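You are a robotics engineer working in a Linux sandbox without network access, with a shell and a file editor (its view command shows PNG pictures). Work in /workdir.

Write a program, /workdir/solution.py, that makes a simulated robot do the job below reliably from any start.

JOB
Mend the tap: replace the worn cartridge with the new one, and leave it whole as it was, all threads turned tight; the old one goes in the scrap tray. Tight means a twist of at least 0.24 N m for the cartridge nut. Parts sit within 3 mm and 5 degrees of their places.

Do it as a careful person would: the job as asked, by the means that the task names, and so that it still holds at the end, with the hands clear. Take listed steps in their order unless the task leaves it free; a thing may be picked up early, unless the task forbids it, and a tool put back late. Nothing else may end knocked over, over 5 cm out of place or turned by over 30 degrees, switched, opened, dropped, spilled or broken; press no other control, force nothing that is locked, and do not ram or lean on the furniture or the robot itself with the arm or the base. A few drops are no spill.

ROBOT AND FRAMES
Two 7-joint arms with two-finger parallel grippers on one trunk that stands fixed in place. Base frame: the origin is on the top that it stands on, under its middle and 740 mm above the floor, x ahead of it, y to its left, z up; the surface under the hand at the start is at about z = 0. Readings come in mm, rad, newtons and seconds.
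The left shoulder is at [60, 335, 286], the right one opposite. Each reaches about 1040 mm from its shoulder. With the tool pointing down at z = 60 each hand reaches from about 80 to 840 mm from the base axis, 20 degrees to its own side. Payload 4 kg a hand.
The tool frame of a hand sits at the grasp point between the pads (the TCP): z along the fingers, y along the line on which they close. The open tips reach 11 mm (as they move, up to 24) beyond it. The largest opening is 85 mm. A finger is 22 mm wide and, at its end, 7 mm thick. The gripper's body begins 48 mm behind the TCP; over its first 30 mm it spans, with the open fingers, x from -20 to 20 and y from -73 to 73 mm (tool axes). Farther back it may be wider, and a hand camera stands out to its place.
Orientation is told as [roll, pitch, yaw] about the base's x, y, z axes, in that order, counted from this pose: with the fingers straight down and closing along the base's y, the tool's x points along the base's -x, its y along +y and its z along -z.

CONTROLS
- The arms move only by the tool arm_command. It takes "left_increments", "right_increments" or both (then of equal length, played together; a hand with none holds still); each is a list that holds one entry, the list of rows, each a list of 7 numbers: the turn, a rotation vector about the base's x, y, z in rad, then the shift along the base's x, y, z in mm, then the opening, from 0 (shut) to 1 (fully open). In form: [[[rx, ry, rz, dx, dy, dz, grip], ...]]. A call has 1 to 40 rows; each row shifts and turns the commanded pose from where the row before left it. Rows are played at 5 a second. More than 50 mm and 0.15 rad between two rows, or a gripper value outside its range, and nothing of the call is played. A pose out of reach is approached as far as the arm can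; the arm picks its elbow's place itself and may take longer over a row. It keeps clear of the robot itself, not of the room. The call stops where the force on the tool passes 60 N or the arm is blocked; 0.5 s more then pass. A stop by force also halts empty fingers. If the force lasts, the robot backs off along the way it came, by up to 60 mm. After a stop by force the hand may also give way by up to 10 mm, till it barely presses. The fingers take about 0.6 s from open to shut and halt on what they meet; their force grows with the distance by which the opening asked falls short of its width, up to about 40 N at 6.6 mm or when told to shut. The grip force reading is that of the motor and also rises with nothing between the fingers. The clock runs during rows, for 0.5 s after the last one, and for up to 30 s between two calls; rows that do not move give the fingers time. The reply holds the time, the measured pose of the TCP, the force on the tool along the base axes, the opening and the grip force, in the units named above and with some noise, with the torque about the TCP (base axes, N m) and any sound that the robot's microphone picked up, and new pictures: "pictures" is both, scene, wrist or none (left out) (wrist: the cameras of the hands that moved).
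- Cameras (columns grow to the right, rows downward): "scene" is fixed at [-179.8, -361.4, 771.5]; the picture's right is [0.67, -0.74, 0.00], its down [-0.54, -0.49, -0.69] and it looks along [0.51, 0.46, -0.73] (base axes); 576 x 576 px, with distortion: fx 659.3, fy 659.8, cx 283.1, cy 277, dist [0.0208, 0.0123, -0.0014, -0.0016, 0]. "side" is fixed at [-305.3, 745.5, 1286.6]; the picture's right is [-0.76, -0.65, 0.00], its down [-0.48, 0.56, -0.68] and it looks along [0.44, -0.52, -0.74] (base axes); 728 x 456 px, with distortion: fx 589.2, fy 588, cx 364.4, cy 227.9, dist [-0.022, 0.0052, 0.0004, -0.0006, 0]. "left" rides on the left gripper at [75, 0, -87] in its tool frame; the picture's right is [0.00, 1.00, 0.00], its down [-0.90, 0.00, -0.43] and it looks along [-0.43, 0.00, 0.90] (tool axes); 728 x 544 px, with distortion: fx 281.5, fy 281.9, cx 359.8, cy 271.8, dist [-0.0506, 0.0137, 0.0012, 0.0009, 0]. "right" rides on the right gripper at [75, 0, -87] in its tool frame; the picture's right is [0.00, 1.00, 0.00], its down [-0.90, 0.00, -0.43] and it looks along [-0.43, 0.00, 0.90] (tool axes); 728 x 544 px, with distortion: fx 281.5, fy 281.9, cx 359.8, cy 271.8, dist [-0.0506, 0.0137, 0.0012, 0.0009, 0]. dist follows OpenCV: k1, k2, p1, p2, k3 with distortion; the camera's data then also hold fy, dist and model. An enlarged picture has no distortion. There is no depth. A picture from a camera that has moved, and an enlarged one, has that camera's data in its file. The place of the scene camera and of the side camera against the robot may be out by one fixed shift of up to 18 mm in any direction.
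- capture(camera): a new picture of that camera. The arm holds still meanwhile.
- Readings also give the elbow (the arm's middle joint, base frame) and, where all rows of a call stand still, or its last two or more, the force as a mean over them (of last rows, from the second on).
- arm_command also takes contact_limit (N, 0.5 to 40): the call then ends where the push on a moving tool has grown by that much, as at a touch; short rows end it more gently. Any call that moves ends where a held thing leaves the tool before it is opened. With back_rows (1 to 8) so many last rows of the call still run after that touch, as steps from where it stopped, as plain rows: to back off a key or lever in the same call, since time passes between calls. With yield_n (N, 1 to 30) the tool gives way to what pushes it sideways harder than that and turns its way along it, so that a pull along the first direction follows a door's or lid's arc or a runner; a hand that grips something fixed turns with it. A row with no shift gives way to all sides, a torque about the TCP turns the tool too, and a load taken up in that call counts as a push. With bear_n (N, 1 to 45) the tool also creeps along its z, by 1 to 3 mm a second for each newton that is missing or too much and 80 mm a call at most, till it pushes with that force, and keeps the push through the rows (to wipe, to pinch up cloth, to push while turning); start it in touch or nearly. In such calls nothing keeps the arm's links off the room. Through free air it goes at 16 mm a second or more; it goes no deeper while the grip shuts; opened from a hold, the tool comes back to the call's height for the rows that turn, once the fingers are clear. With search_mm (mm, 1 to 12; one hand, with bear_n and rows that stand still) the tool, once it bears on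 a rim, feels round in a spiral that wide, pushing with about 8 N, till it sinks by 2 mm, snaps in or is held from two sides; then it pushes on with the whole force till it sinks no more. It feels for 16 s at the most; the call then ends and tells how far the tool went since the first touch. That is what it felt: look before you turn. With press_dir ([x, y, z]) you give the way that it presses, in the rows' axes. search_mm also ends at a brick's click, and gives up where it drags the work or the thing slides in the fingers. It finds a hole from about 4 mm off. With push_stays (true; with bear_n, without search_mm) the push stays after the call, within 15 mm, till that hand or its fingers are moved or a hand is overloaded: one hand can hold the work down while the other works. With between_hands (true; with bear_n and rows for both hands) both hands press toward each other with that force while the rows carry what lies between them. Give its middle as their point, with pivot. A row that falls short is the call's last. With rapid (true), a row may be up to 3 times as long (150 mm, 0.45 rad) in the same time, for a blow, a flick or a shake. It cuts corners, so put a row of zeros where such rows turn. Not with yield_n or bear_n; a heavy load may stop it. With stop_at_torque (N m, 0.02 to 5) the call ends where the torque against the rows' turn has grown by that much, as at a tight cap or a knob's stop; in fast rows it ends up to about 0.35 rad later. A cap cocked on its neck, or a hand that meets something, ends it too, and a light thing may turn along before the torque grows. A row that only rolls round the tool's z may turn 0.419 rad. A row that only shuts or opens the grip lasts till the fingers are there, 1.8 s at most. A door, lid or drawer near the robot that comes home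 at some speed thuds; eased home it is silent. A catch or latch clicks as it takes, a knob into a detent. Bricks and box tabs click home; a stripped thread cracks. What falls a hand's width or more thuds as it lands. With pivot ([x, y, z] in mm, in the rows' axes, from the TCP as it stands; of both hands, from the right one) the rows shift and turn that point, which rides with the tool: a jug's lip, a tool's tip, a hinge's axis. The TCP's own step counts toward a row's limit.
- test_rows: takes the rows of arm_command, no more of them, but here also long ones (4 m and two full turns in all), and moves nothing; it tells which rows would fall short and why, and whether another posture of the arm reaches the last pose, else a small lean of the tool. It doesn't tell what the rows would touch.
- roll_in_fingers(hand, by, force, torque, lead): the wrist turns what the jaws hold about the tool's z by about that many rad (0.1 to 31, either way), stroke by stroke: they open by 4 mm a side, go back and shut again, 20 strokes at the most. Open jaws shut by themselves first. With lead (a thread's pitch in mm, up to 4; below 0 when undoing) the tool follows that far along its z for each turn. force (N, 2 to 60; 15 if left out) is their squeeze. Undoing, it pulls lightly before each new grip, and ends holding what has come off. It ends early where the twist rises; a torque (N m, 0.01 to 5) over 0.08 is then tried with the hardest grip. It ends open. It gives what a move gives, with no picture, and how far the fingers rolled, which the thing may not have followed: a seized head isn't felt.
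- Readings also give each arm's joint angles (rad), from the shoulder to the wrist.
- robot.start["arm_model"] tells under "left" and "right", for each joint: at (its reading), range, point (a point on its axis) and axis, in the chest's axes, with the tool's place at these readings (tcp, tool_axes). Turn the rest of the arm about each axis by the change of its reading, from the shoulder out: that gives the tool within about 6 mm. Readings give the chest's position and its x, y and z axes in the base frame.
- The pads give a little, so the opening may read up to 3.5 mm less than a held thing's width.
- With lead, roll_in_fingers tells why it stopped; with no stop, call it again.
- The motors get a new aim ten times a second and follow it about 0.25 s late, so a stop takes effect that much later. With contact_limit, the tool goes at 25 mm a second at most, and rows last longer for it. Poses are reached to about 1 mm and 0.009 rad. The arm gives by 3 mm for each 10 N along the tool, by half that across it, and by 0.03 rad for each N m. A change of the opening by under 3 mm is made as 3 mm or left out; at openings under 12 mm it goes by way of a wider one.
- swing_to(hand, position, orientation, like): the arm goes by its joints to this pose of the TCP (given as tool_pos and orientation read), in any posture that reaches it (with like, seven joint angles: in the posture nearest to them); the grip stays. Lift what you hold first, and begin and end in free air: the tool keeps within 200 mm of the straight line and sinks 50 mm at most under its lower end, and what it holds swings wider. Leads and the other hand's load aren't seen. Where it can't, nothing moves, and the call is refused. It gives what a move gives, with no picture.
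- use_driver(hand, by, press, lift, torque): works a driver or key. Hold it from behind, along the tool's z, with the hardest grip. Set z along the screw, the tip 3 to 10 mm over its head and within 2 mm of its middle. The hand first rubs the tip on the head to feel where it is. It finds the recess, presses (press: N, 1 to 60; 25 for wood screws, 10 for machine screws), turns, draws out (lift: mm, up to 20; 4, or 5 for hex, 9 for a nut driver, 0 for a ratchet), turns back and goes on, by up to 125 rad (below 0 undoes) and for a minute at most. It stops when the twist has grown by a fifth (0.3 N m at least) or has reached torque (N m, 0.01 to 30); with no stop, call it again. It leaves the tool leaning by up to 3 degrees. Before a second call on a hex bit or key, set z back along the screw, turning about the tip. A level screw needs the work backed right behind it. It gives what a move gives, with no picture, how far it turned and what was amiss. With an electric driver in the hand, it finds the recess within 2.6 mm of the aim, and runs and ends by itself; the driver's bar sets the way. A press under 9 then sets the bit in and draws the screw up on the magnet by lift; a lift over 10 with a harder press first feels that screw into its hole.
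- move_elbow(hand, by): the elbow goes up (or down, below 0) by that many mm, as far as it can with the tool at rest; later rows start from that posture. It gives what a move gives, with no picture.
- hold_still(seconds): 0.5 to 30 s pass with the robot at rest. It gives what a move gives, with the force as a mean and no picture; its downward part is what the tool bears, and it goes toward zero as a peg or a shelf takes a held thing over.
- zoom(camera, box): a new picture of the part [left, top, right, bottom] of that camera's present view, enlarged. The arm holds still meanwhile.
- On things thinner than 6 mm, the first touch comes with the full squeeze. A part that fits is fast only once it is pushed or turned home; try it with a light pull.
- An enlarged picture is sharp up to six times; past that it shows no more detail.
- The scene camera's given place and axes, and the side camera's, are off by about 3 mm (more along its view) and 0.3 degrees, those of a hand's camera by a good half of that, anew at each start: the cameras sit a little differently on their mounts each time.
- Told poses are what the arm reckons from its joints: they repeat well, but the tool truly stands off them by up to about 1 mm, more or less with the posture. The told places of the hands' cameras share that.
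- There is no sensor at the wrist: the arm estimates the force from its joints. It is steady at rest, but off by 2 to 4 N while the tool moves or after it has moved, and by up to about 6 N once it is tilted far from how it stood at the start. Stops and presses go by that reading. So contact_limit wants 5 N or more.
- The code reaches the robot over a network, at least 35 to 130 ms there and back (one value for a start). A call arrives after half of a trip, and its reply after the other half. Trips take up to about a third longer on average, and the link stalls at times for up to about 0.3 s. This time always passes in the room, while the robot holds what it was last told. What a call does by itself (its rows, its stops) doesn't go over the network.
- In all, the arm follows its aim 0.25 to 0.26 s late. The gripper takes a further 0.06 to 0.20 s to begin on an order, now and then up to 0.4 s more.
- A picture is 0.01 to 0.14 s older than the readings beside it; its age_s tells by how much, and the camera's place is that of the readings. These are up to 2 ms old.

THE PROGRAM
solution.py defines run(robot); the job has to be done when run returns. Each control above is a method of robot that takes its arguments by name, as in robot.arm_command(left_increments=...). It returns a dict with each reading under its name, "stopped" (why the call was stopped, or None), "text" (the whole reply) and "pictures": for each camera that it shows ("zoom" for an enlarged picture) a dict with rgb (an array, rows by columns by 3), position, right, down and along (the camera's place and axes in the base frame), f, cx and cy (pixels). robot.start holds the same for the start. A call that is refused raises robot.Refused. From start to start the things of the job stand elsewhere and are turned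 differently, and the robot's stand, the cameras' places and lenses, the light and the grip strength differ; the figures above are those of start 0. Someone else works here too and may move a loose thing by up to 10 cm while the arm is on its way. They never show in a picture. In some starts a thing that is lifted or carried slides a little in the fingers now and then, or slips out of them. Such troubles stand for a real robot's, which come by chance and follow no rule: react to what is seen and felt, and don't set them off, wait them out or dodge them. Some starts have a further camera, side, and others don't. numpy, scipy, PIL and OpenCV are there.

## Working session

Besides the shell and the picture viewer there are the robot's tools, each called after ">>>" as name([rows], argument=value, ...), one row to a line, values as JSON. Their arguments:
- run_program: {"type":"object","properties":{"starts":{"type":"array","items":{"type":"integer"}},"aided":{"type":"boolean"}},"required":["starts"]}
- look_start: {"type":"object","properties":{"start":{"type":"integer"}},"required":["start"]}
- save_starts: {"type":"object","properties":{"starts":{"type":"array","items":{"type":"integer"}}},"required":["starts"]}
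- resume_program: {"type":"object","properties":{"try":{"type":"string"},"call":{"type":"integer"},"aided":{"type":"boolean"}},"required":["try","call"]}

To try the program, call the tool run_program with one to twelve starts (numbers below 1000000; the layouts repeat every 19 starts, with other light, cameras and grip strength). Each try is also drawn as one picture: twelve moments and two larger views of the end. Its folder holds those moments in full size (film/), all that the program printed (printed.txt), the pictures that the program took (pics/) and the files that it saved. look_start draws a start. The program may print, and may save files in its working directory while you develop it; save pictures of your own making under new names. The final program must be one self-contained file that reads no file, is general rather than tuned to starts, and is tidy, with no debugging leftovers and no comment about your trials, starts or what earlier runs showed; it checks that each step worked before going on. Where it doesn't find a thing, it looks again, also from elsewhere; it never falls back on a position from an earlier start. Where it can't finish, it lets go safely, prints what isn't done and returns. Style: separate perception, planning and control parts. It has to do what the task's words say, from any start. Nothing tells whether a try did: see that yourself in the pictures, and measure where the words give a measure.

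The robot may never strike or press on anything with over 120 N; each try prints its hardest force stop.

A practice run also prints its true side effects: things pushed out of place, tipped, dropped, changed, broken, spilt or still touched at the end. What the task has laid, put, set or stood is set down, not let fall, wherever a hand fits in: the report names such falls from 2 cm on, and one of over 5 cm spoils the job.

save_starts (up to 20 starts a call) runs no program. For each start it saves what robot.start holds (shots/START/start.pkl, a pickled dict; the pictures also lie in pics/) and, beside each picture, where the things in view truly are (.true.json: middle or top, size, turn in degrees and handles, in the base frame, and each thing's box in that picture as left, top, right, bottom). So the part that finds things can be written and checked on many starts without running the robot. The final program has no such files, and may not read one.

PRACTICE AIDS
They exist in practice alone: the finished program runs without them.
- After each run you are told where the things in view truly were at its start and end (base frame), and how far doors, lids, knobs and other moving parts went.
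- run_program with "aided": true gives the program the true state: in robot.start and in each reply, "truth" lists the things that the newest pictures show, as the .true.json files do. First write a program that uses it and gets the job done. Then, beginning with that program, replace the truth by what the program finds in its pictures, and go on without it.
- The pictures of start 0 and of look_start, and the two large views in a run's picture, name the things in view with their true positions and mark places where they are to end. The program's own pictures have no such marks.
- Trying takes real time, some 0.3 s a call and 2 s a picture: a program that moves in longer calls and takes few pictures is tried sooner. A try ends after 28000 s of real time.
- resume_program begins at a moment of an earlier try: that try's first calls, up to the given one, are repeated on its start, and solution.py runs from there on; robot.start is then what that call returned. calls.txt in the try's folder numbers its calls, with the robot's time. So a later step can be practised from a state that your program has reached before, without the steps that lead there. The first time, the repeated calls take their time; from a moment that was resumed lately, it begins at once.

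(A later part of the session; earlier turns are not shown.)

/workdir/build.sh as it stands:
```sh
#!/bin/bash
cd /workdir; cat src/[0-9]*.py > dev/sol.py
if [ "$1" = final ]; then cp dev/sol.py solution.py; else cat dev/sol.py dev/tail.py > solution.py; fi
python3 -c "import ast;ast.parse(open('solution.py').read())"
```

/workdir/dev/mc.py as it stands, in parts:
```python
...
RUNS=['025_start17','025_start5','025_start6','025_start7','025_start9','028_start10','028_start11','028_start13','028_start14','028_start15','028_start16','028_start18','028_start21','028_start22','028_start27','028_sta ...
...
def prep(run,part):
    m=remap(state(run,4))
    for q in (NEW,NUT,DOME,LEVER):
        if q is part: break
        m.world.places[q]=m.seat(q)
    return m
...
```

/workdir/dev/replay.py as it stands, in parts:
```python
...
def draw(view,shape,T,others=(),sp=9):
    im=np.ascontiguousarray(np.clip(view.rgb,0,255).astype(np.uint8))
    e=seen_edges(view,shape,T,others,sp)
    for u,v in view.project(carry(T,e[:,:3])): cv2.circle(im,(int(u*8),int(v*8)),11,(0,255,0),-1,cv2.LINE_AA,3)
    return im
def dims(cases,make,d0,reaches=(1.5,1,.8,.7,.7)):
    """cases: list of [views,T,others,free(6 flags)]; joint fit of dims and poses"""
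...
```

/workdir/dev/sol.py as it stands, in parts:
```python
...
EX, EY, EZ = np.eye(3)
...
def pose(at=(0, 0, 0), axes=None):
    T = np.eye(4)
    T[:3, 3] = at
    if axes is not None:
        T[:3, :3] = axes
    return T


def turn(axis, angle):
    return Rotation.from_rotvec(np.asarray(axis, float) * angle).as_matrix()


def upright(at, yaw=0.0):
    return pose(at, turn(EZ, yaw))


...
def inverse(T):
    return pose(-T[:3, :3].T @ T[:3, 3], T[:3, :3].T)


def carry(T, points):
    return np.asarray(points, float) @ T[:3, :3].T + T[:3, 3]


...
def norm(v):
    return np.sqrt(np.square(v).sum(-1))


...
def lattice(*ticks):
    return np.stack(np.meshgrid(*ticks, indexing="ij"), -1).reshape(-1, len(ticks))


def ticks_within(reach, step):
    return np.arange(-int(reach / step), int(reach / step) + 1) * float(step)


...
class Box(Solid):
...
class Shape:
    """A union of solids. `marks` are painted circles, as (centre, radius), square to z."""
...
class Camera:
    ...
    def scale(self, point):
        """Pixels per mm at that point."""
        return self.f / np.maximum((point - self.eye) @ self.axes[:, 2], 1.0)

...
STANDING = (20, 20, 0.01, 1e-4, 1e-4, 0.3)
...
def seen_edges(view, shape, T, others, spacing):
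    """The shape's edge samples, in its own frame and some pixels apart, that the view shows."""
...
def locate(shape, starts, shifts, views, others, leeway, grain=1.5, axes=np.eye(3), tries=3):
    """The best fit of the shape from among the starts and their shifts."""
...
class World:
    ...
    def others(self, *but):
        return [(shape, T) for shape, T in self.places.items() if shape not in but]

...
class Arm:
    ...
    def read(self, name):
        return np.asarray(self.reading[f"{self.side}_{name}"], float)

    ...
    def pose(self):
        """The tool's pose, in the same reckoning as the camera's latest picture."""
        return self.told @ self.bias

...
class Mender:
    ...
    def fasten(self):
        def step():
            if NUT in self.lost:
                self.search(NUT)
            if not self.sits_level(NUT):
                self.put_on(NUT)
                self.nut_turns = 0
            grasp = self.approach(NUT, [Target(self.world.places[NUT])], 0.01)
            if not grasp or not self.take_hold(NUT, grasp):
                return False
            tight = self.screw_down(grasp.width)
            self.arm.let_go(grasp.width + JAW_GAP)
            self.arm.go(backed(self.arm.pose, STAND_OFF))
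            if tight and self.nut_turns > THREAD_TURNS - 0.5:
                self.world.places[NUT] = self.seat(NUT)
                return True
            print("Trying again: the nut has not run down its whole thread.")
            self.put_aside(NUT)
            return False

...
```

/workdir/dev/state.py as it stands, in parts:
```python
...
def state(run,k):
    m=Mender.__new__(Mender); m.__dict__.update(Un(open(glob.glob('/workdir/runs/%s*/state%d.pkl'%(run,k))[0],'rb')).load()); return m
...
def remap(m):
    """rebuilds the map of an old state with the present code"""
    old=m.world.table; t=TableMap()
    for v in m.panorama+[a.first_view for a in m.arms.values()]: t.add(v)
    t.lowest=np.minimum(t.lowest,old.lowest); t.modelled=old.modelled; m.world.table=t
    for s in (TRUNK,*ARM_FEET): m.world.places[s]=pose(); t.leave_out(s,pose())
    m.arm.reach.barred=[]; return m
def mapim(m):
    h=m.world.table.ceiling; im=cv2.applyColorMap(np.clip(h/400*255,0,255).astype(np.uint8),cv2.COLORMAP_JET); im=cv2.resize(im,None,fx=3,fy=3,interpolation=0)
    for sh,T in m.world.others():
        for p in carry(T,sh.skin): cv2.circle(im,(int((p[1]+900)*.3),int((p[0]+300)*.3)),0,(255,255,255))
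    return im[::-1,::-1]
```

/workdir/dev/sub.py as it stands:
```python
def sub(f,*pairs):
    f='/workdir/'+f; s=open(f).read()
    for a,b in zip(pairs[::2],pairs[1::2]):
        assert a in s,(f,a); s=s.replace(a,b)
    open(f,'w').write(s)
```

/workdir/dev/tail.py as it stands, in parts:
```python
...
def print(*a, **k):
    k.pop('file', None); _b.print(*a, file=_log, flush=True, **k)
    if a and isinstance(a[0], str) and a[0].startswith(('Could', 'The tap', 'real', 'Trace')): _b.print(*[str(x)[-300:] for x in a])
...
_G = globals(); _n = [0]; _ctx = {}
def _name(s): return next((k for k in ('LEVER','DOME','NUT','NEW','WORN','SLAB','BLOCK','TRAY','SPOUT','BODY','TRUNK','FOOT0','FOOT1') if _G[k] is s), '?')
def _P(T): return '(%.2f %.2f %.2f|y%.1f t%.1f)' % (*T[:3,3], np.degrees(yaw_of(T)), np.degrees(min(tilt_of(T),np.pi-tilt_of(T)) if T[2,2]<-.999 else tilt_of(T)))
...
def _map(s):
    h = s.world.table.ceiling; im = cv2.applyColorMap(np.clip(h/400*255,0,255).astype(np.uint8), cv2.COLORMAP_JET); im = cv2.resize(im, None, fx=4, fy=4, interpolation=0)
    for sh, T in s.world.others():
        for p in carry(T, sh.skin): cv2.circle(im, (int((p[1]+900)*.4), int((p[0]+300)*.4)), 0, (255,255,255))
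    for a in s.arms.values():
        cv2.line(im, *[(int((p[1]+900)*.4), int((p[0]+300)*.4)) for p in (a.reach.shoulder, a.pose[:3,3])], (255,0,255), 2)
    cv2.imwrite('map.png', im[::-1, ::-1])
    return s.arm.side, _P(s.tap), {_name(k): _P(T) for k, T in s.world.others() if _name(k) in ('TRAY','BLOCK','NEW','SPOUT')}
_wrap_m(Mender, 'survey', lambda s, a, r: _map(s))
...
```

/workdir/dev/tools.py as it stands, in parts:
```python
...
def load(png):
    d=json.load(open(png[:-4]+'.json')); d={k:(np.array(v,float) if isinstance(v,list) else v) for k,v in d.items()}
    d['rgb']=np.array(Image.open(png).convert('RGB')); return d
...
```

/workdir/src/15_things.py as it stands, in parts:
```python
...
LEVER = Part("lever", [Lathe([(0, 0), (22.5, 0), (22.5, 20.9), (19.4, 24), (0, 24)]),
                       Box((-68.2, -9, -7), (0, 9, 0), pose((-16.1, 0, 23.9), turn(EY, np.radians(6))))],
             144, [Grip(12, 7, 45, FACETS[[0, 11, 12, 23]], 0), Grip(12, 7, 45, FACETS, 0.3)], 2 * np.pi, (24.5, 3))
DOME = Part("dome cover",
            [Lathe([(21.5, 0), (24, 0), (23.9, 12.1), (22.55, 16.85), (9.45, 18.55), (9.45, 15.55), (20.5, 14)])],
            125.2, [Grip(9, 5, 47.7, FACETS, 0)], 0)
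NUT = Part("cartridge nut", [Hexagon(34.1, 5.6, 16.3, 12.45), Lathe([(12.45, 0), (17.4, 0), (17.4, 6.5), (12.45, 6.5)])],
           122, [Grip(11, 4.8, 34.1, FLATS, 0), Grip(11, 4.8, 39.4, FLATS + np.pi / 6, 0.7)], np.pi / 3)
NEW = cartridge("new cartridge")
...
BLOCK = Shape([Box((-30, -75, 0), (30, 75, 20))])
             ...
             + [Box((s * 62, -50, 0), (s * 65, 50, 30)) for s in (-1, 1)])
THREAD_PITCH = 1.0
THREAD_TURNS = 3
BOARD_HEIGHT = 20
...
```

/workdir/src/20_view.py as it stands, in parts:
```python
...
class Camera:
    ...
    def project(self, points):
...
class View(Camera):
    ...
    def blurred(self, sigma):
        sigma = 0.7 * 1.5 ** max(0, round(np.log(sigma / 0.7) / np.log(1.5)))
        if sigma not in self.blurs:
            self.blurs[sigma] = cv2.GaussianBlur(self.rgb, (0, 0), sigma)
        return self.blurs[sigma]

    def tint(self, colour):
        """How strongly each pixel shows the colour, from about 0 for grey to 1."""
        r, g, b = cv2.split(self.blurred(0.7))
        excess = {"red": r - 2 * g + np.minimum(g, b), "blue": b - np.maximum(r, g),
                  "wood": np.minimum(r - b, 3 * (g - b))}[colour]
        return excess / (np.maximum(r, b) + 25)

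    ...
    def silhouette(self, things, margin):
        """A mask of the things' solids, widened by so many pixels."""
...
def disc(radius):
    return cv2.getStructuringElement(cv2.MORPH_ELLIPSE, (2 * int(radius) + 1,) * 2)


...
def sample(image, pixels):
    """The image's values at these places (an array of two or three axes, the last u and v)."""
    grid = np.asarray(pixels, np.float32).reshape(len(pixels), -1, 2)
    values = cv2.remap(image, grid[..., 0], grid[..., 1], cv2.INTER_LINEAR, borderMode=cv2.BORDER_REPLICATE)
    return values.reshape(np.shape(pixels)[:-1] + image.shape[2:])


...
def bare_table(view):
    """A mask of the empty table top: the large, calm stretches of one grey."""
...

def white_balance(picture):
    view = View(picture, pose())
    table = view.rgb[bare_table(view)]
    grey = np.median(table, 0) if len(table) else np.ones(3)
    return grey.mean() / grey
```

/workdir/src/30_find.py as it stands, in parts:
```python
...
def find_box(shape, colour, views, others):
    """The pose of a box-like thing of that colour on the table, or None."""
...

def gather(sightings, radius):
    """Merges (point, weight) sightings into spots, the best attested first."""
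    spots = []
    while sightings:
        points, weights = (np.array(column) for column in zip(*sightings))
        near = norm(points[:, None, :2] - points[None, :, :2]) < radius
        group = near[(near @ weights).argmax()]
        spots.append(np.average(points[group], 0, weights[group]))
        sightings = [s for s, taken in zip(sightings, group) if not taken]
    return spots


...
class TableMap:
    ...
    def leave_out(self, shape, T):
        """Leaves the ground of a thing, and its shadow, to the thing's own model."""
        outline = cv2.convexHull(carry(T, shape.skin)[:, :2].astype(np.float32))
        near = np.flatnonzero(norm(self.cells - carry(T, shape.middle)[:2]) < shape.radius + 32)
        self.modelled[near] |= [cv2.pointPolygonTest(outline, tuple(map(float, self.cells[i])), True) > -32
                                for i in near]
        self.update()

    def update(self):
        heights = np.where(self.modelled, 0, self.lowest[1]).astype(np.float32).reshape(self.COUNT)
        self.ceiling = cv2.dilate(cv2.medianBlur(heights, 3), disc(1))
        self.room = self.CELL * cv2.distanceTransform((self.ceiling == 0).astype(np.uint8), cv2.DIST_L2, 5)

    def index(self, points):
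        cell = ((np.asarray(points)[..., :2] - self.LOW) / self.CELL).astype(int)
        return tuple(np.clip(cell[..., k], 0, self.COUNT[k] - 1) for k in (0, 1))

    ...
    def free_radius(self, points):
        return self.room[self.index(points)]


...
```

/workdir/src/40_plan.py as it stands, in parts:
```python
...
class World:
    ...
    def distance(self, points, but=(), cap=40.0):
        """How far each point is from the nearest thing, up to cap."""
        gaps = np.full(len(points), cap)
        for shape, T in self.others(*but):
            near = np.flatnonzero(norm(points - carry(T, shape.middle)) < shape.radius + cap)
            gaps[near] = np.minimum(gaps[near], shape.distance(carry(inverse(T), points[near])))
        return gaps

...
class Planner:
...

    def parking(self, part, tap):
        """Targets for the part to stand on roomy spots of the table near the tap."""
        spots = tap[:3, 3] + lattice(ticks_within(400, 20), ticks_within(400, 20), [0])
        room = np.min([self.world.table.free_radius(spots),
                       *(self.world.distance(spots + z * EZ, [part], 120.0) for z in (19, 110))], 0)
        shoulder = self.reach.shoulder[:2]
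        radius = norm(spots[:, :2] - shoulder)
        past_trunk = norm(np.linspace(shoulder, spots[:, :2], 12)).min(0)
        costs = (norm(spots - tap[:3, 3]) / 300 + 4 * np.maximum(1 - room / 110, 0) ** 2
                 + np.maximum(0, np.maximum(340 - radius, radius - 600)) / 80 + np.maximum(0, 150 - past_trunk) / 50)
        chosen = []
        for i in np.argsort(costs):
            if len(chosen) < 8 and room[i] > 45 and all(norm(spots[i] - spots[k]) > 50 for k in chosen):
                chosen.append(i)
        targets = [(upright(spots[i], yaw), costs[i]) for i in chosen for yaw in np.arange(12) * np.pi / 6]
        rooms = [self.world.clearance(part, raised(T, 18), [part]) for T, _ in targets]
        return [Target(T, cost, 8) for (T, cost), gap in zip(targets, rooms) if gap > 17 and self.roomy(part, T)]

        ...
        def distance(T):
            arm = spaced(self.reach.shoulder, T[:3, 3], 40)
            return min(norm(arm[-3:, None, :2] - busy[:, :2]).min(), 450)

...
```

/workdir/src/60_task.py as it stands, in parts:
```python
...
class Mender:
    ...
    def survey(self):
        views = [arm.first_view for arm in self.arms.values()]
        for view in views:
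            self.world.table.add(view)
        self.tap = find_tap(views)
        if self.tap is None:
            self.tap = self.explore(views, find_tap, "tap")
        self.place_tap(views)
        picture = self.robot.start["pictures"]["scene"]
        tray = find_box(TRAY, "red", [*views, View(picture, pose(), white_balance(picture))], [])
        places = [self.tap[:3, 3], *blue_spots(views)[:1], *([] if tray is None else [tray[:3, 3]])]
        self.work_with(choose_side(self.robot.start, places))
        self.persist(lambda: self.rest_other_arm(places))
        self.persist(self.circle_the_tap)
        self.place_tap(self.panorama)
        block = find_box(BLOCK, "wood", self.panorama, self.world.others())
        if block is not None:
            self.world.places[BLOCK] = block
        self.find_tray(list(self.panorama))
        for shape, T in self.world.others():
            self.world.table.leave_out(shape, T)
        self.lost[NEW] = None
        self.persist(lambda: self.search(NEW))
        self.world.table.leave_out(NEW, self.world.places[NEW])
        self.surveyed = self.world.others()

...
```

View /workdir/m.png

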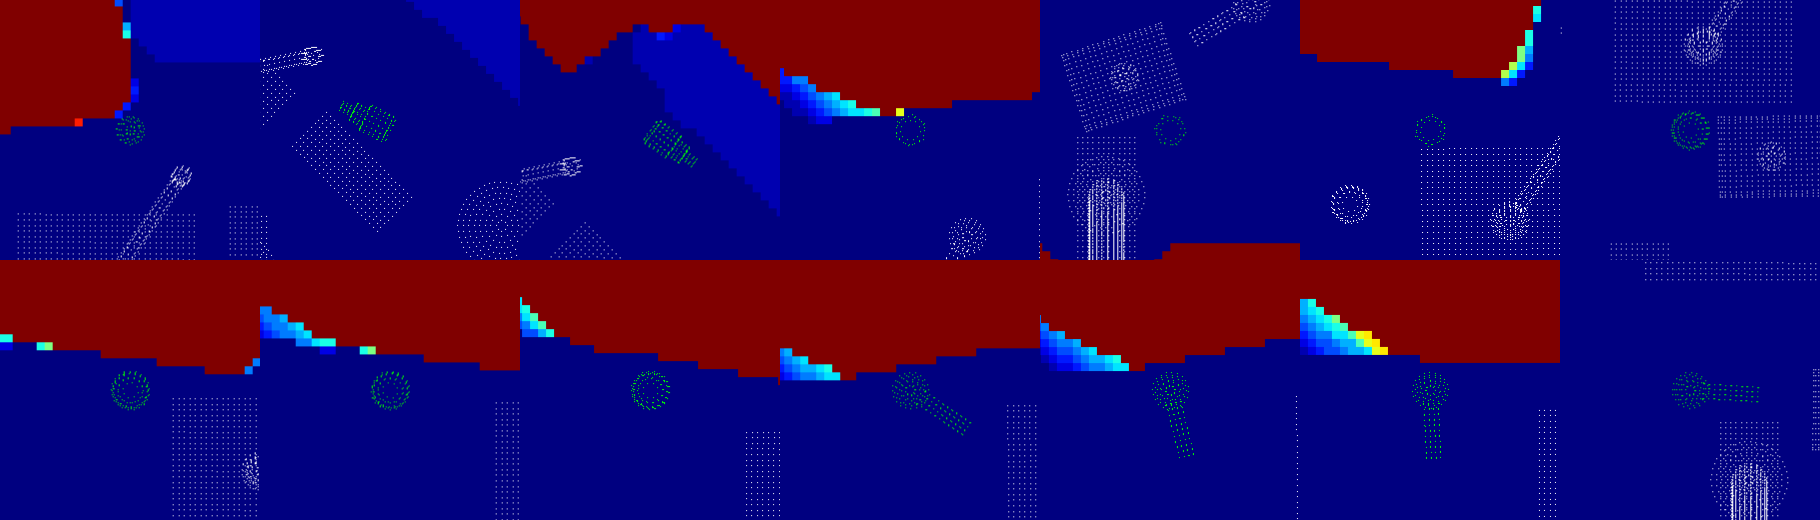

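```bash
cd /workdir; python3 - <<'E'
import json,glob,numpy as np
for s in range(19):
    T={}
    for f in glob.glob('shots/%d/pics/*.true.json'%s):
        d=json.load(open(f)); 
        for t in (d if isinstance(d,list) else d.get('things',d.values())): T[t['name']]=t
    if s==0: print([(k,{a:b for a,b in v.items() if a not in('name','box')}) for k,v in T.items() if not any(w in k for w in ('cartridge','lever','dome','tray'))])
    print(s,[(k[:12],v.get('middle',v.get('top')),v.get('size'),v.get('turn',v.get('turned'))) for k,v in T.items() if 'leaf' in k or 'sheet' in k or 'card' in k or 'instr' in k])
E
```

```text
[('scrap', {'top': [146.0, -55.0, 4.0], 'size': [124.0, 94.0], 'yaw': -48.0}), ('leaflet', {'centre': [658.0, 216.0, 133.0], 'size': [420.0, 193.0, 265.0], 'yaw': -86.0, 'tilt': 0, 'foot_top_z': [0.0, 265.0]})]
0 [('leaflet', None, [420.0, 193.0, 265.0], None)]
1 []
2 [('leaflet', None, [420.0, 193.0, 265.0], None)]
3 [('leaflet', None, [420.0, 193.0, 265.0], None)]
4 [('leaflet', None, [420.0, 193.0, 265.0], None)]
5 [('leaflet', None, [420.0, 193.0, 265.0], None)]
6 [('leaflet', None, [420.0, 193.0, 265.0], None)]
7 []
8 [('leaflet', None, [420.0, 193.0, 265.0], None)]
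9 [('leaflet', None, [420.0, 193.0, 265.0], None)]
10 [('leaflet', None, [420.0, 193.0, 265.0], None)]
11 [('leaflet', None, [420.0, 193.0, 265.0], None)]
12 [('leaflet', None, [420.0, 193.0, 265.0], None)]
13 [('leaflet', None, [420.0, 193.0, 265.0], None)]
14 [('leaflet', None, [420.0, 193.0, 265.0], None)]
15 [('leaflet', None, [420.0, 193.0, 265.0], None)]
16 [('leaflet', None, [420.0, 193.0, 265.0], None)]
17 [('leaflet', None, [420.0, 193.0, 265.0], None)]
18 [('leaflet', None, [420.0, 193.0, 265.0], None)]
```

```bash
cd /workdir; cat > /tmp/leaf.py <<'E'
import sys,json; sys.path.insert(0,'/workdir/dev')
from mc import *
def truth(s):
    for f in glob.glob('/workdir/shots/%d/pics/*.true.json'%(s%19)):
        d=json.load(open(f))
        for t in (d if isinstance(d,list) else d.get('things',d.values())):
            if t['name']=='leaflet': return upright((*t['centre'][:2],0),np.radians(t['yaw']))
if __name__=='__main__':
  def make(d): return Shape([Box((-d[0],0,0),(d[0],1,d[1]),pose((0,d[2],0),turn(EX,-d[3]/100)))])
  cases=[[state(r,0).panorama,truth(int(r[9:])),[],np.zeros(6)] for r in ('028_start11','028_start27','028_start14','028_start15')]
  sh=dims(cases,make,[210,297,-96,47],(12,8,6,4,3,2))
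  cv2.imwrite('/workdir/m.png',np.hstack([cv2.resize(draw(max(c[0],key=lambda v:len(seen_edges(v,sh,c[1],[],6))/v.scale(c[1][:3,3])),sh,c[1]),(480,360),interpolation=cv2.INTER_AREA) for c in cases])[...,::-1])
E
python3 /tmp/leaf.py
```

```text
[210.3  297.22 -94.7   48.06] rms 0.337 ['(514.00 272.00 0.00|y-80.0 t0.0)', '(623.00 -31.00 0.00|y-141.0 t0.0)', '(413.00 130.00 0.00|y-49.0 t0.0)', '(581.00 312.00 0.00|y-93.0 t0.0)']
```

View /workdir/m.png

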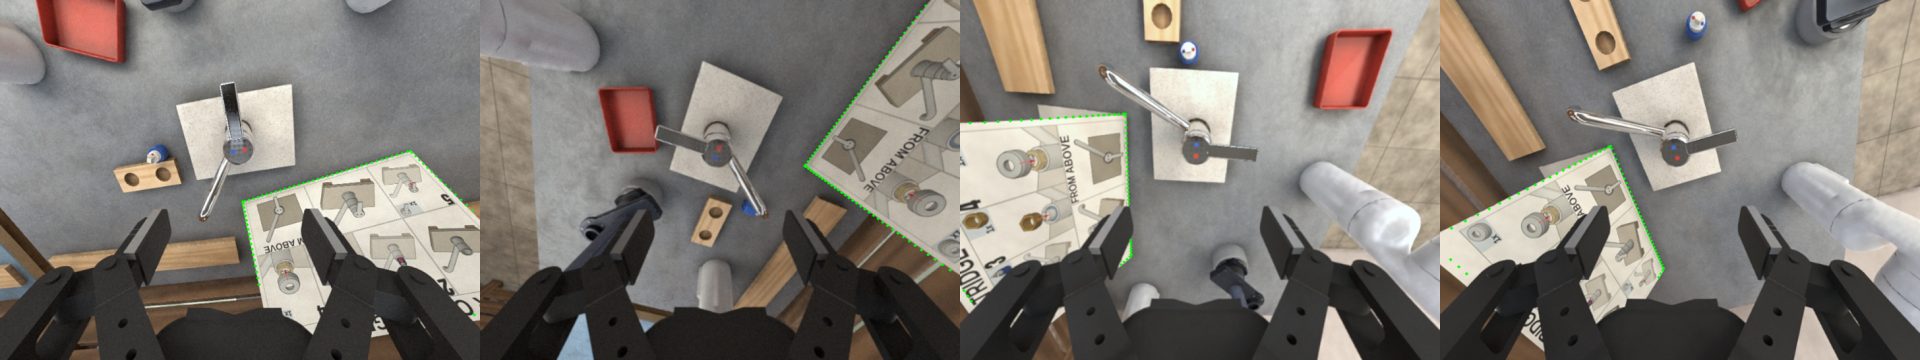

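```bash
cd /workdir; cat > /tmp/e5.py <<'E'
import sys; sys.path.insert(0,'/workdir/dev')
from sub import sub
sub('src/15_things.py','''THREAD_PITCH = 1.0
''','''LEAFLET_FACE = Box((-210, 0, 0), (210, 12, 297), pose(axes=turn(EX, -0.48)))
LEAFLET = Shape([LEAFLET_FACE, Box((-210, -12, 0), (210, 0, 265), pose((0, 192, 0), turn(EX, 0.2)))])
THREAD_PITCH = 1.0
''')
sub('src/20_view.py','''def white_balance(''','''def paper(view):
    """For each pixel, from 1 to -1, whether it shows pale paper or something else; 0 on the own hand."""
    red, bare = view.blurred(1.5)[..., 0], bare_table(view)
    pale = (red > 0.8 * np.median(red[bare] if bare.any() else red)) & (view.tint("wood") < 0.24) & ~bare
    verdict = np.where(cv2.morphologyEx(pale.astype(np.uint8), cv2.MORPH_CLOSE, disc(3)), 1, -1)
    verdict = np.pad((verdict * ~view.silhouette(view.fingers, 3))[1:-1, 1:-1], 1)
    return verdict.astype(np.float32)


def white_balance(''')
sub('src/30_find.py','''def gather(''','''def find_leaflet(tap, views, others):
    """The pose of the leaflet that stands near the tap, or None."""
    face = carry(LEAFLET_FACE.frame, lattice(np.linspace(-190, 190, 5), [0], [20, 120, 270]))
    rim = np.vstack([carry(LEAFLET_FACE.frame, lattice([-235, 235], [0], [20, 70, 120])),
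                     lattice(np.linspace(-190, 190, 5), [-25], [0])])
    points, signs = np.vstack([face, rim]), np.r_[np.ones(len(face)), -np.ones(len(rim))]
    papers = [paper(view) for view in views]
    places = tap[:3, 3] + lattice(ticks_within(440, 20), ticks_within(440, 20), [0])
    ranked = []
    for axes in (turn(EZ, yaw) for yaw in np.arange(0, 2 * np.pi, 0.1)):
        facing = places[(places - tap[:3, 3]) @ axes[:, 1] > 60]
        score = sum(sample(image, view.project(facing[:, None] + points @ axes.T)) @ signs
                    for view, image in zip(views, papers))
        ranked.append((score.max(), pose(facing[score.argmax()], axes)))
    rough = max(ranked, key=lambda r: r[0])[1]
    starts = [rough @ upright((0, 0, 0), a) for a in ticks_within(0.16, 0.02)]
    shifts = lattice(ticks_within(32, 4), ticks_within(32, 4), [0])
    fit = locate(Shape([LEAFLET_FACE]), starts, shifts, views, others, STANDING, 4)
    return fit.pose if fit.support > 0.2 else None


def gather(''')
sub('src/60_task.py','''        block = find_box(BLOCK, "wood", self.panorama, self.world.others())
        if block is not None:
            self.world.places[BLOCK] = block
''','''        fixtures = {BLOCK: find_box(BLOCK, "wood", self.panorama, self.world.others()),
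                    LEAFLET: find_leaflet(self.tap, self.panorama, self.world.others())}
        self.world.places.update({shape: T for shape, T in fixtures.items() if T is not None})
''')
sub('dev/tail.py',"'TRUNK','FOOT0'","'TRUNK','LEAFLET','FOOT0'","('TRAY','BLOCK','NEW','SPOUT')","('TRAY','BLOCK','NEW','SPOUT','LEAFLET')")
E
python3 /tmp/e5.py; ./build.sh; cat > /tmp/leaf2.py <<'E'
import sys; sys.path[:0]=['/tmp','/workdir/dev']
from leaf import *
lo=sol.locate
def l2(*a,**k):
    r=lo(*a,**k); print('s=%.2f'%r.support,end=' '); return r
sol.locate=l2
for r in RUNS+['028_start23','025_start8','024_start12','024_start3']:
    m=state(r,0); t0=time.time(); T=find_leaflet(m.tap,m.panorama,m.world.others()); G=truth(int(r[9:]))
    print(r,T is not None and (P(inverse(G@pose((0,-94.7,0)))@T) if G is not None else P(T)),'%.1fs'%(time.time()-t0))
E
python3 /tmp/leaf2.py
```

```text
s=0.76 025_start17 (0.92 -0.13 0.00|y0.3 t0.0) 1.6s
s=0.72 025_start5 (0.90 -0.84 -0.00|y-0.3 t0.0) 1.6s
s=0.73 025_start6 (1.50 0.19 -0.00|y0.4 t0.0) 1.6s
s=0.71 025_start7 (532.03 359.32 0.00|y-102.2 t0.0) 1.6s
s=0.76 025_start9 (0.60 1.03 0.00|y0.1 t0.0) 1.6s
s=0.78 028_start10 (0.80 1.05 0.00|y0.3 t0.0) 1.5s
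s=0.78 028_start11 (1.78 0.05 0.00|y-0.0 t0.0) 1.6s
s=0.80 028_start13 (-0.79 -1.44 0.00|y-0.0 t0.0) 1.7s
s=0.75 028_start14 (-1.49 -0.82 0.00|y-0.4 t0.0) 1.6s
s=0.72 028_start15 (0.04 0.37 0.00|y0.2 t0.0) 1.7s
s=0.72 028_start16 (1.25 1.14 -0.00|y-0.0 t0.0) 1.7s
s=0.72 028_start18 (1.11 0.37 0.00|y0.2 t0.0) 1.6s
s=0.85 028_start21 (2.08 0.96 0.00|y0.2 t0.0) 1.5s
s=0.73 028_start22 (1.48 -0.66 0.00|y-0.4 t0.0) 1.5s
s=0.79 028_start27 (0.08 -0.01 0.00|y0.1 t0.0) 1.6s
s=0.71 028_start31 (0.87 -0.22 0.00|y-0.4 t0.0) 1.6s
s=0.77 028_start23 (1.15 -0.09 -0.00|y-0.3 t0.0) 1.6s
s=0.79 025_start8 (0.64 0.32 -0.00|y-0.2 t0.0) 1.7s
s=0.75 024_start12 (-1.28 -1.56 -0.00|y-0.2 t0.0) 1.6s
s=0.79 024_start3 (0.45 -0.03 -0.00|y-0.1 t0.0) 1.7s
```

```bash
cd /workdir; cat > /tmp/e6.py <<'E'
import sys; sys.path.insert(0,'/workdir/dev')
from sub import sub
sub('src/15_things.py','Box((-210, -12, 0), (210, 0, 265), pose((0, 192, 0), turn(EX, 0.2)))','Box((-210, 105, 0), (210, 150, 190))')
sub('src/30_find.py','''    return fit.pose if fit.support > 0.2 else None


def gather(''','''    return fit.pose if fit.support > 0.45 else None


def gather(''')
s=open('/workdir/src/40_plan.py').read()
def cut(a,b): return s[s.index(a):s.index(b)]
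sub('src/40_plan.py',cut('    def parking(','        chosen = []\n        for i in np.argsort'),'''    def parking(self, part, tap):
        """Targets for the part to stand on spots of the table near the tap, with room to work round them."""
        ticks = ticks_within(500, 20)
        spots = tap[:3, 3] + lattice(ticks, ticks, [0])
        ground, shoulder = self.world.table.free_radius(spots), self.reach.shoulder[:2]
        low, high = (self.world.distance(spots + z * EZ, [part], 120.0) for z in (19, 110))
        room = np.min([ground, low, high], 0)
        radius = norm(spots[:, :2] - shoulder)
        cramped = (np.minimum(ground + 30, high) < 65) | (low < 20) | (np.abs(radius - 480) > 230)
        cramped = cv2.filter2D(cramped.reshape(len(ticks), -1) * 1.0, -1, disc(6) / disc(6).sum()).ravel()
        past_trunk = norm(np.linspace(shoulder, spots[:, :2], 12)).min(0)
        costs = (norm(spots - tap[:3, 3]) / 300 + 4 * np.maximum(1 - room / 100, 0) ** 2 + 4 * cramped
                 + np.maximum(0, np.maximum(340 - radius, radius - 600)) / 80 + np.maximum(0, 150 - past_trunk) / 50)
''')
sub('dev/state.py',"    m.arm.reach.barred=[]; return m","""    T=find_leaflet(m.tap,m.panorama,[]); m.world.places[LEAFLET]=T; t.leave_out(LEAFLET,T)
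    m.arm.reach.barred=[]; return m""")
sub('dev/mc.py',"""    m=remap(state(run,4))
""","""    m=remap(state(run,4))
    for q in (LEVER,DOME,NUT): m.world.places.pop(q)
    for q in (LEVER,DOME,NUT): m.world.places[q]=min(m.planner.parking(q,m.tap),key=lambda t:t.cost).pose
""")
E
python3 /tmp/e6.py; ./build.sh; cat > /tmp/t1.py <<'E'
import sys; sys.path.insert(0,'/workdir/dev')
from mc import *
ims=[]
for run in RUNS[:15]:
    m=prep(run,NEW); im=mapim(m).copy()
    for q in (LEVER,DOME,NUT): p=m.world.places[q][:2,3]; cv2.circle(im,(540-int((p[1]+900)*.3),405-int((p[0]+300)*.3)),30,(0,255,255),1)
    cv2.putText(im,run[9:]+m.arm.side[0],(100,70),0,.7,(255,255,255),2); ims.append(im[40:360,90:480])
cv2.imwrite('/workdir/m.png',np.vstack([np.hstack(ims[i:i+5]) for i in range(0,len(ims),5)]))
E
python3 /tmp/t1.py
```

```text
(no output)
```

View /workdir/m.png

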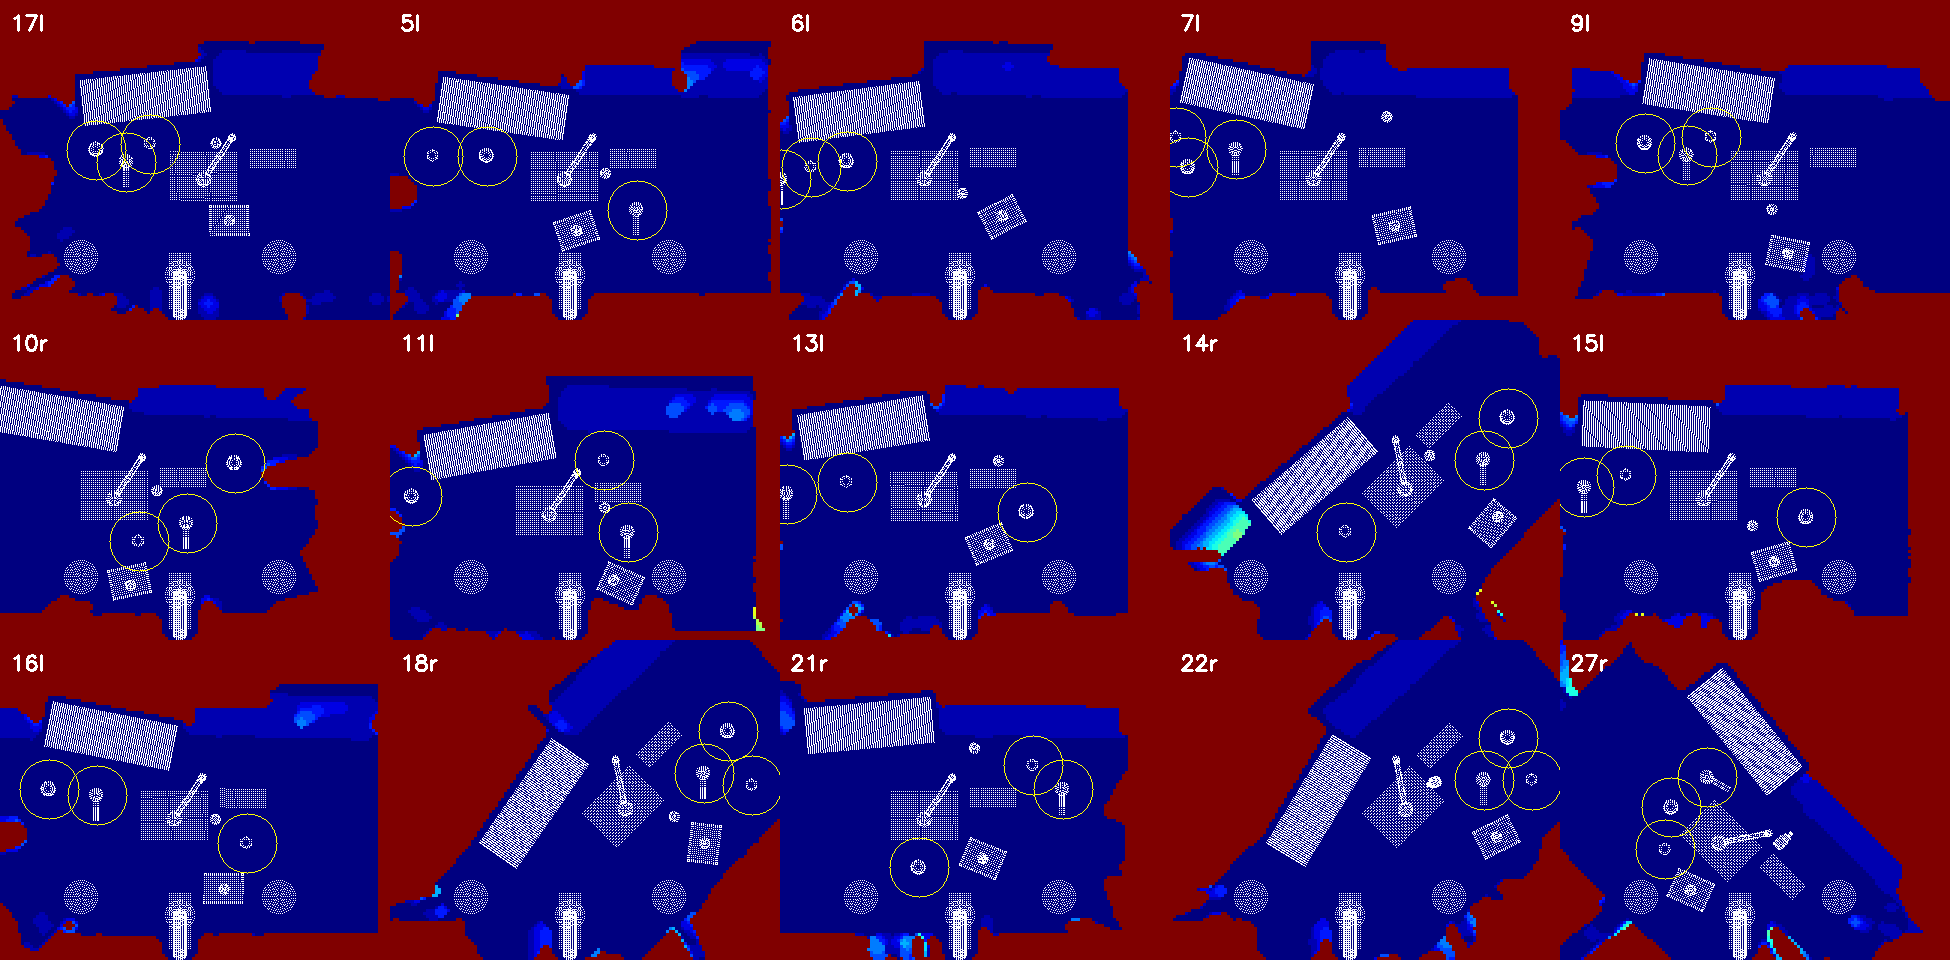

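```bash
cd /workdir; python3 - <<'E'
import sys; sys.path.insert(0,'/workdir/dev')
from sub import sub
sub('src/40_plan.py','costs = (norm(spots - tap[:3, 3]) / 300 +','costs = ((norm(spots - tap[:3, 3]) / 280) ** 2 +')
E
./build.sh; ls runs/028_start18/pics | sed -n '1,6p;60,64p' | tr '\n' ' '; cat runs/028_start18/pics/$(ls runs/028_start18/pics | grep json | sed -n 5p) | cut -c1-500; echo; for r in runs/02[3458]_*; do n=$(grep -c anyhow $r/log.txt); [ $n -gt 1 ] && (echo $r; grep -E "anyhow|Trying|== step" $r/log.txt | grep -v "== step [0]" | sed -E 's/\[[0-9.]+s\]//; s/ done .*//; s/Trying again: the //; s/  #[0-9]+ anyhow//; s/\.[0-9]+ / /g; s/\.[0-9]+\|y[-0-9]*/ /; s/== step /S/' | cut -c1-42 | tr '\n' ';' | cut -c1-900; echo); done
```

```text
000_left.json 000_left.png 000_right.json 000_right.png 000_scene.json 000_scene.png 086_zoom.png 095_zoom.json 095_zoom.png 100_zoom.json 100_zoom.png {"position": [156.9, 110.6, 526.9], "right": [-0.0009, 1.0, -0.0009], "down": [0.9021, 0.0012, 0.4314], "along": [0.4314, -0.0005, -0.9021], "f": 281.5, "cx": 359.8, "cy": 271.8, "fy": 281.9, "dist": [-0.0506, 0.0137, 0.0012, 0.0009, 0], "model": "radial", "age_s": 0.019}

runs/024_start12
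 NEW (262 60 -0  t0.2) s=0  ;S1;S2;S3;worn cartridge keeps sliding in the finger;S4;new cartridge is not where it was.; NEW (312 79 28  t93.8) s=0  ; NEW (200 113 -0  t0.4) s=0  ;S5;S6;dome cover is not in its seat.;

runs/025_start8
 NEW (226 -121 17  t90.4) s=0  ;S1;S2;S3;S4;Trying again: stopped in row 15 (right han;Trying again: stopped in row 7 (right hand;Trying again: stopped in row 7 (right hand; NEW (328 -67 18  t92.4) s=0  ;

runs/025_start9
 NEW (218 -106 -0  t0.2) s=0  ;Trying again: stopped in row 9 (left hand); LEVER (336 -86 169  t93.9) s=0  ; LEVER (192 -38 -0  t1.7) s=0  ;S1;S2;S3;S4;S5;cartridge nut is not where it was.; NUT (415 79 13  t23.0) s=0  ; NUT (367 72 -0  t0.1) s=0  ;S6;S7;S8;

runs/028_start11
 NEW (290 -115 -0  t0.2) s=0  ;S1;S2;S3;S4;new cartridge stopped 2 mm short of its se;S5;fingers did not close on the cartridge nut; NUT (136 32 28  t66.2) s=0  ; NUT (104 47 0  t0.5) s=0  ;

runs/028_start13
 NEW (446 -128 -0  t0.1) s=0  ;S1;S2;S3;S4;S5;S6;dome cover is not where it was.; DOME (498 -72 27  t111.1) s=0  ; DOME (166 -100 18  t144.1) s=0  ; DOME (472 -123 -0  t0.1) s=0  ;S7;S8;

runs/028_start15
 NEW (230 -41 -0  t0.1) s=0  ;S1;S2;cartridge nut has slipped out of the finge; NUT (320 120 131  t18.8) s=0  ;S3;S4;S5;cartridge nut is not in its seat.;cartridge nut has slipped out of the finge; NUT (123 0 17  t2.5) s=0  ; NUT (544 9 18  t90.9) s=0  ;

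runs/028_start18
 NEW (327 -347 -1  t0.2) s=0  ;S1;S2;S3;S4;S5;cartridge nut has slipped out of the finge; NUT (353 -184 131  t20.3) s=0  ;cartridge nut stopped 7 mm short of its se;cartridge nut has slipped out of the finge; NUT (456 -379 -0  t12.2) s=0  ; NUT (371 -288 21  t114.4) s=0  ; NUT (233 -446 17  t41.7) s=0  ; NUT (455 -378 -0  t7.9) s=0  ; NUT (373 -284 13  t116.1) s=0  ; NUT (237 -448 31  t168.5) s=0  ;cartridge nut was not found.; NUT (463 -371 1  t17.7) s=0  ; NUT (373 -285 13  t116.1) s=0  ; NUT (239 -447 9  t4.1) s=0  ; NUT (463 -372 1  t17.5) s=0  ; NUT (373 -285 13  t115.8) s=0  ; NUT (243 -446 18  t29.8) s=0  ;cartridge nut was not found.; NUT (452 -381 -4  t9.4) s=0  ; NUT (372 -285 14  t116.2) s=0  ; NUT (232 -446 18  t44.4) s=0  ; NUT (456 -379 -1  t6.3) s=0  ; NUT (373 -285 13  t115.8) s=0  ; NUT (234 -450 24  t129.4) s=0  ;cartridge nut was not found.; NUT (450 -380 3  t13.5) s=0

runs/028_start21
 NEW (555 -47 -0  t0.7) s=0  ;S1;dome cover is not where it was.; DOME (320 119 124  t0.7) s=0  ;S2;S3;S4;new cartridge is not in its seat.;S5;cartridge nut stopped 5 mm short of its se;S6;S7;S8;

runs/028_start22
 NEW (445 -290 3  t28.6) s=0  ;S1;S2;S3;S4;S5;cartridge nut has slipped out of the finge; NUT (352 -185 124  t0.8) s=0  ;

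runs/028_start23
 NEW (498 -266 -0  t0.3) s=0  ;S1;dome cover is not where it was.; DOME (270 -30 124  t0.8) s=0  ;dome cover is not where it was.; DOME (269 -30 124  t0.6) s=0  ;dome cover is not where it was.; DOME (269 -30 124  t0.9) s=0  ;dome cover is not where it was.; DOME (270 -30 124  t0.2) s=0  ;dome cover is not where it was.; DOME (269 -30 124  t0.7) s=0  ;dome cover is not where it was.; DOME (270 -30 124  t0.7) s=0  ;dome cover is not where it was.; DOME (269 -30 124  t0.6) s=0  ;dome cover is not where it was.; DOME (269 -30 124  t0.8) s=0  ;dome cover is not where it was.; DOME (269 -30 124  t0.7) s=0  ;dome cover is not where it was.;

runs/028_start27
 NEW (227 -121 16  t89.9) s=0  ;S1;S2;S3;S4;new cartridge can't be put there as it is ; NEW (226 -121 17  t90.4) s=0  ;new cartridge can't be put there as it is ; NEW (223 -125 17  t90.3) s=0  ;new cartridge can't be put there as it is ; NEW (223 -124 17  t90.4) s=0  ;

runs/028_start31
 NEW (261 58 -0  t0.0) s=0  ;S1;S2;S3;worn cartridge keeps sliding in the finger;S4;S5;cartridge nut is not where it was.; NUT (416 -106 19  t76.3) s=0  ; NUT (292 61 32  t88.2) s=0  ; NUT (172 14 5  t9.0) s=0  ; NUT (292 62 32  t88.4) s=0  ; NUT (3 159 12  t55.4) s=0  ;cartridge nut was not found.; NUT (431 -74 3  t16.2) s=0  ; NUT (293 49 18  t93.7) s=0  ; NUT (417 -169 0  t0.3) s=0  ;S6;S7;S8;
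```

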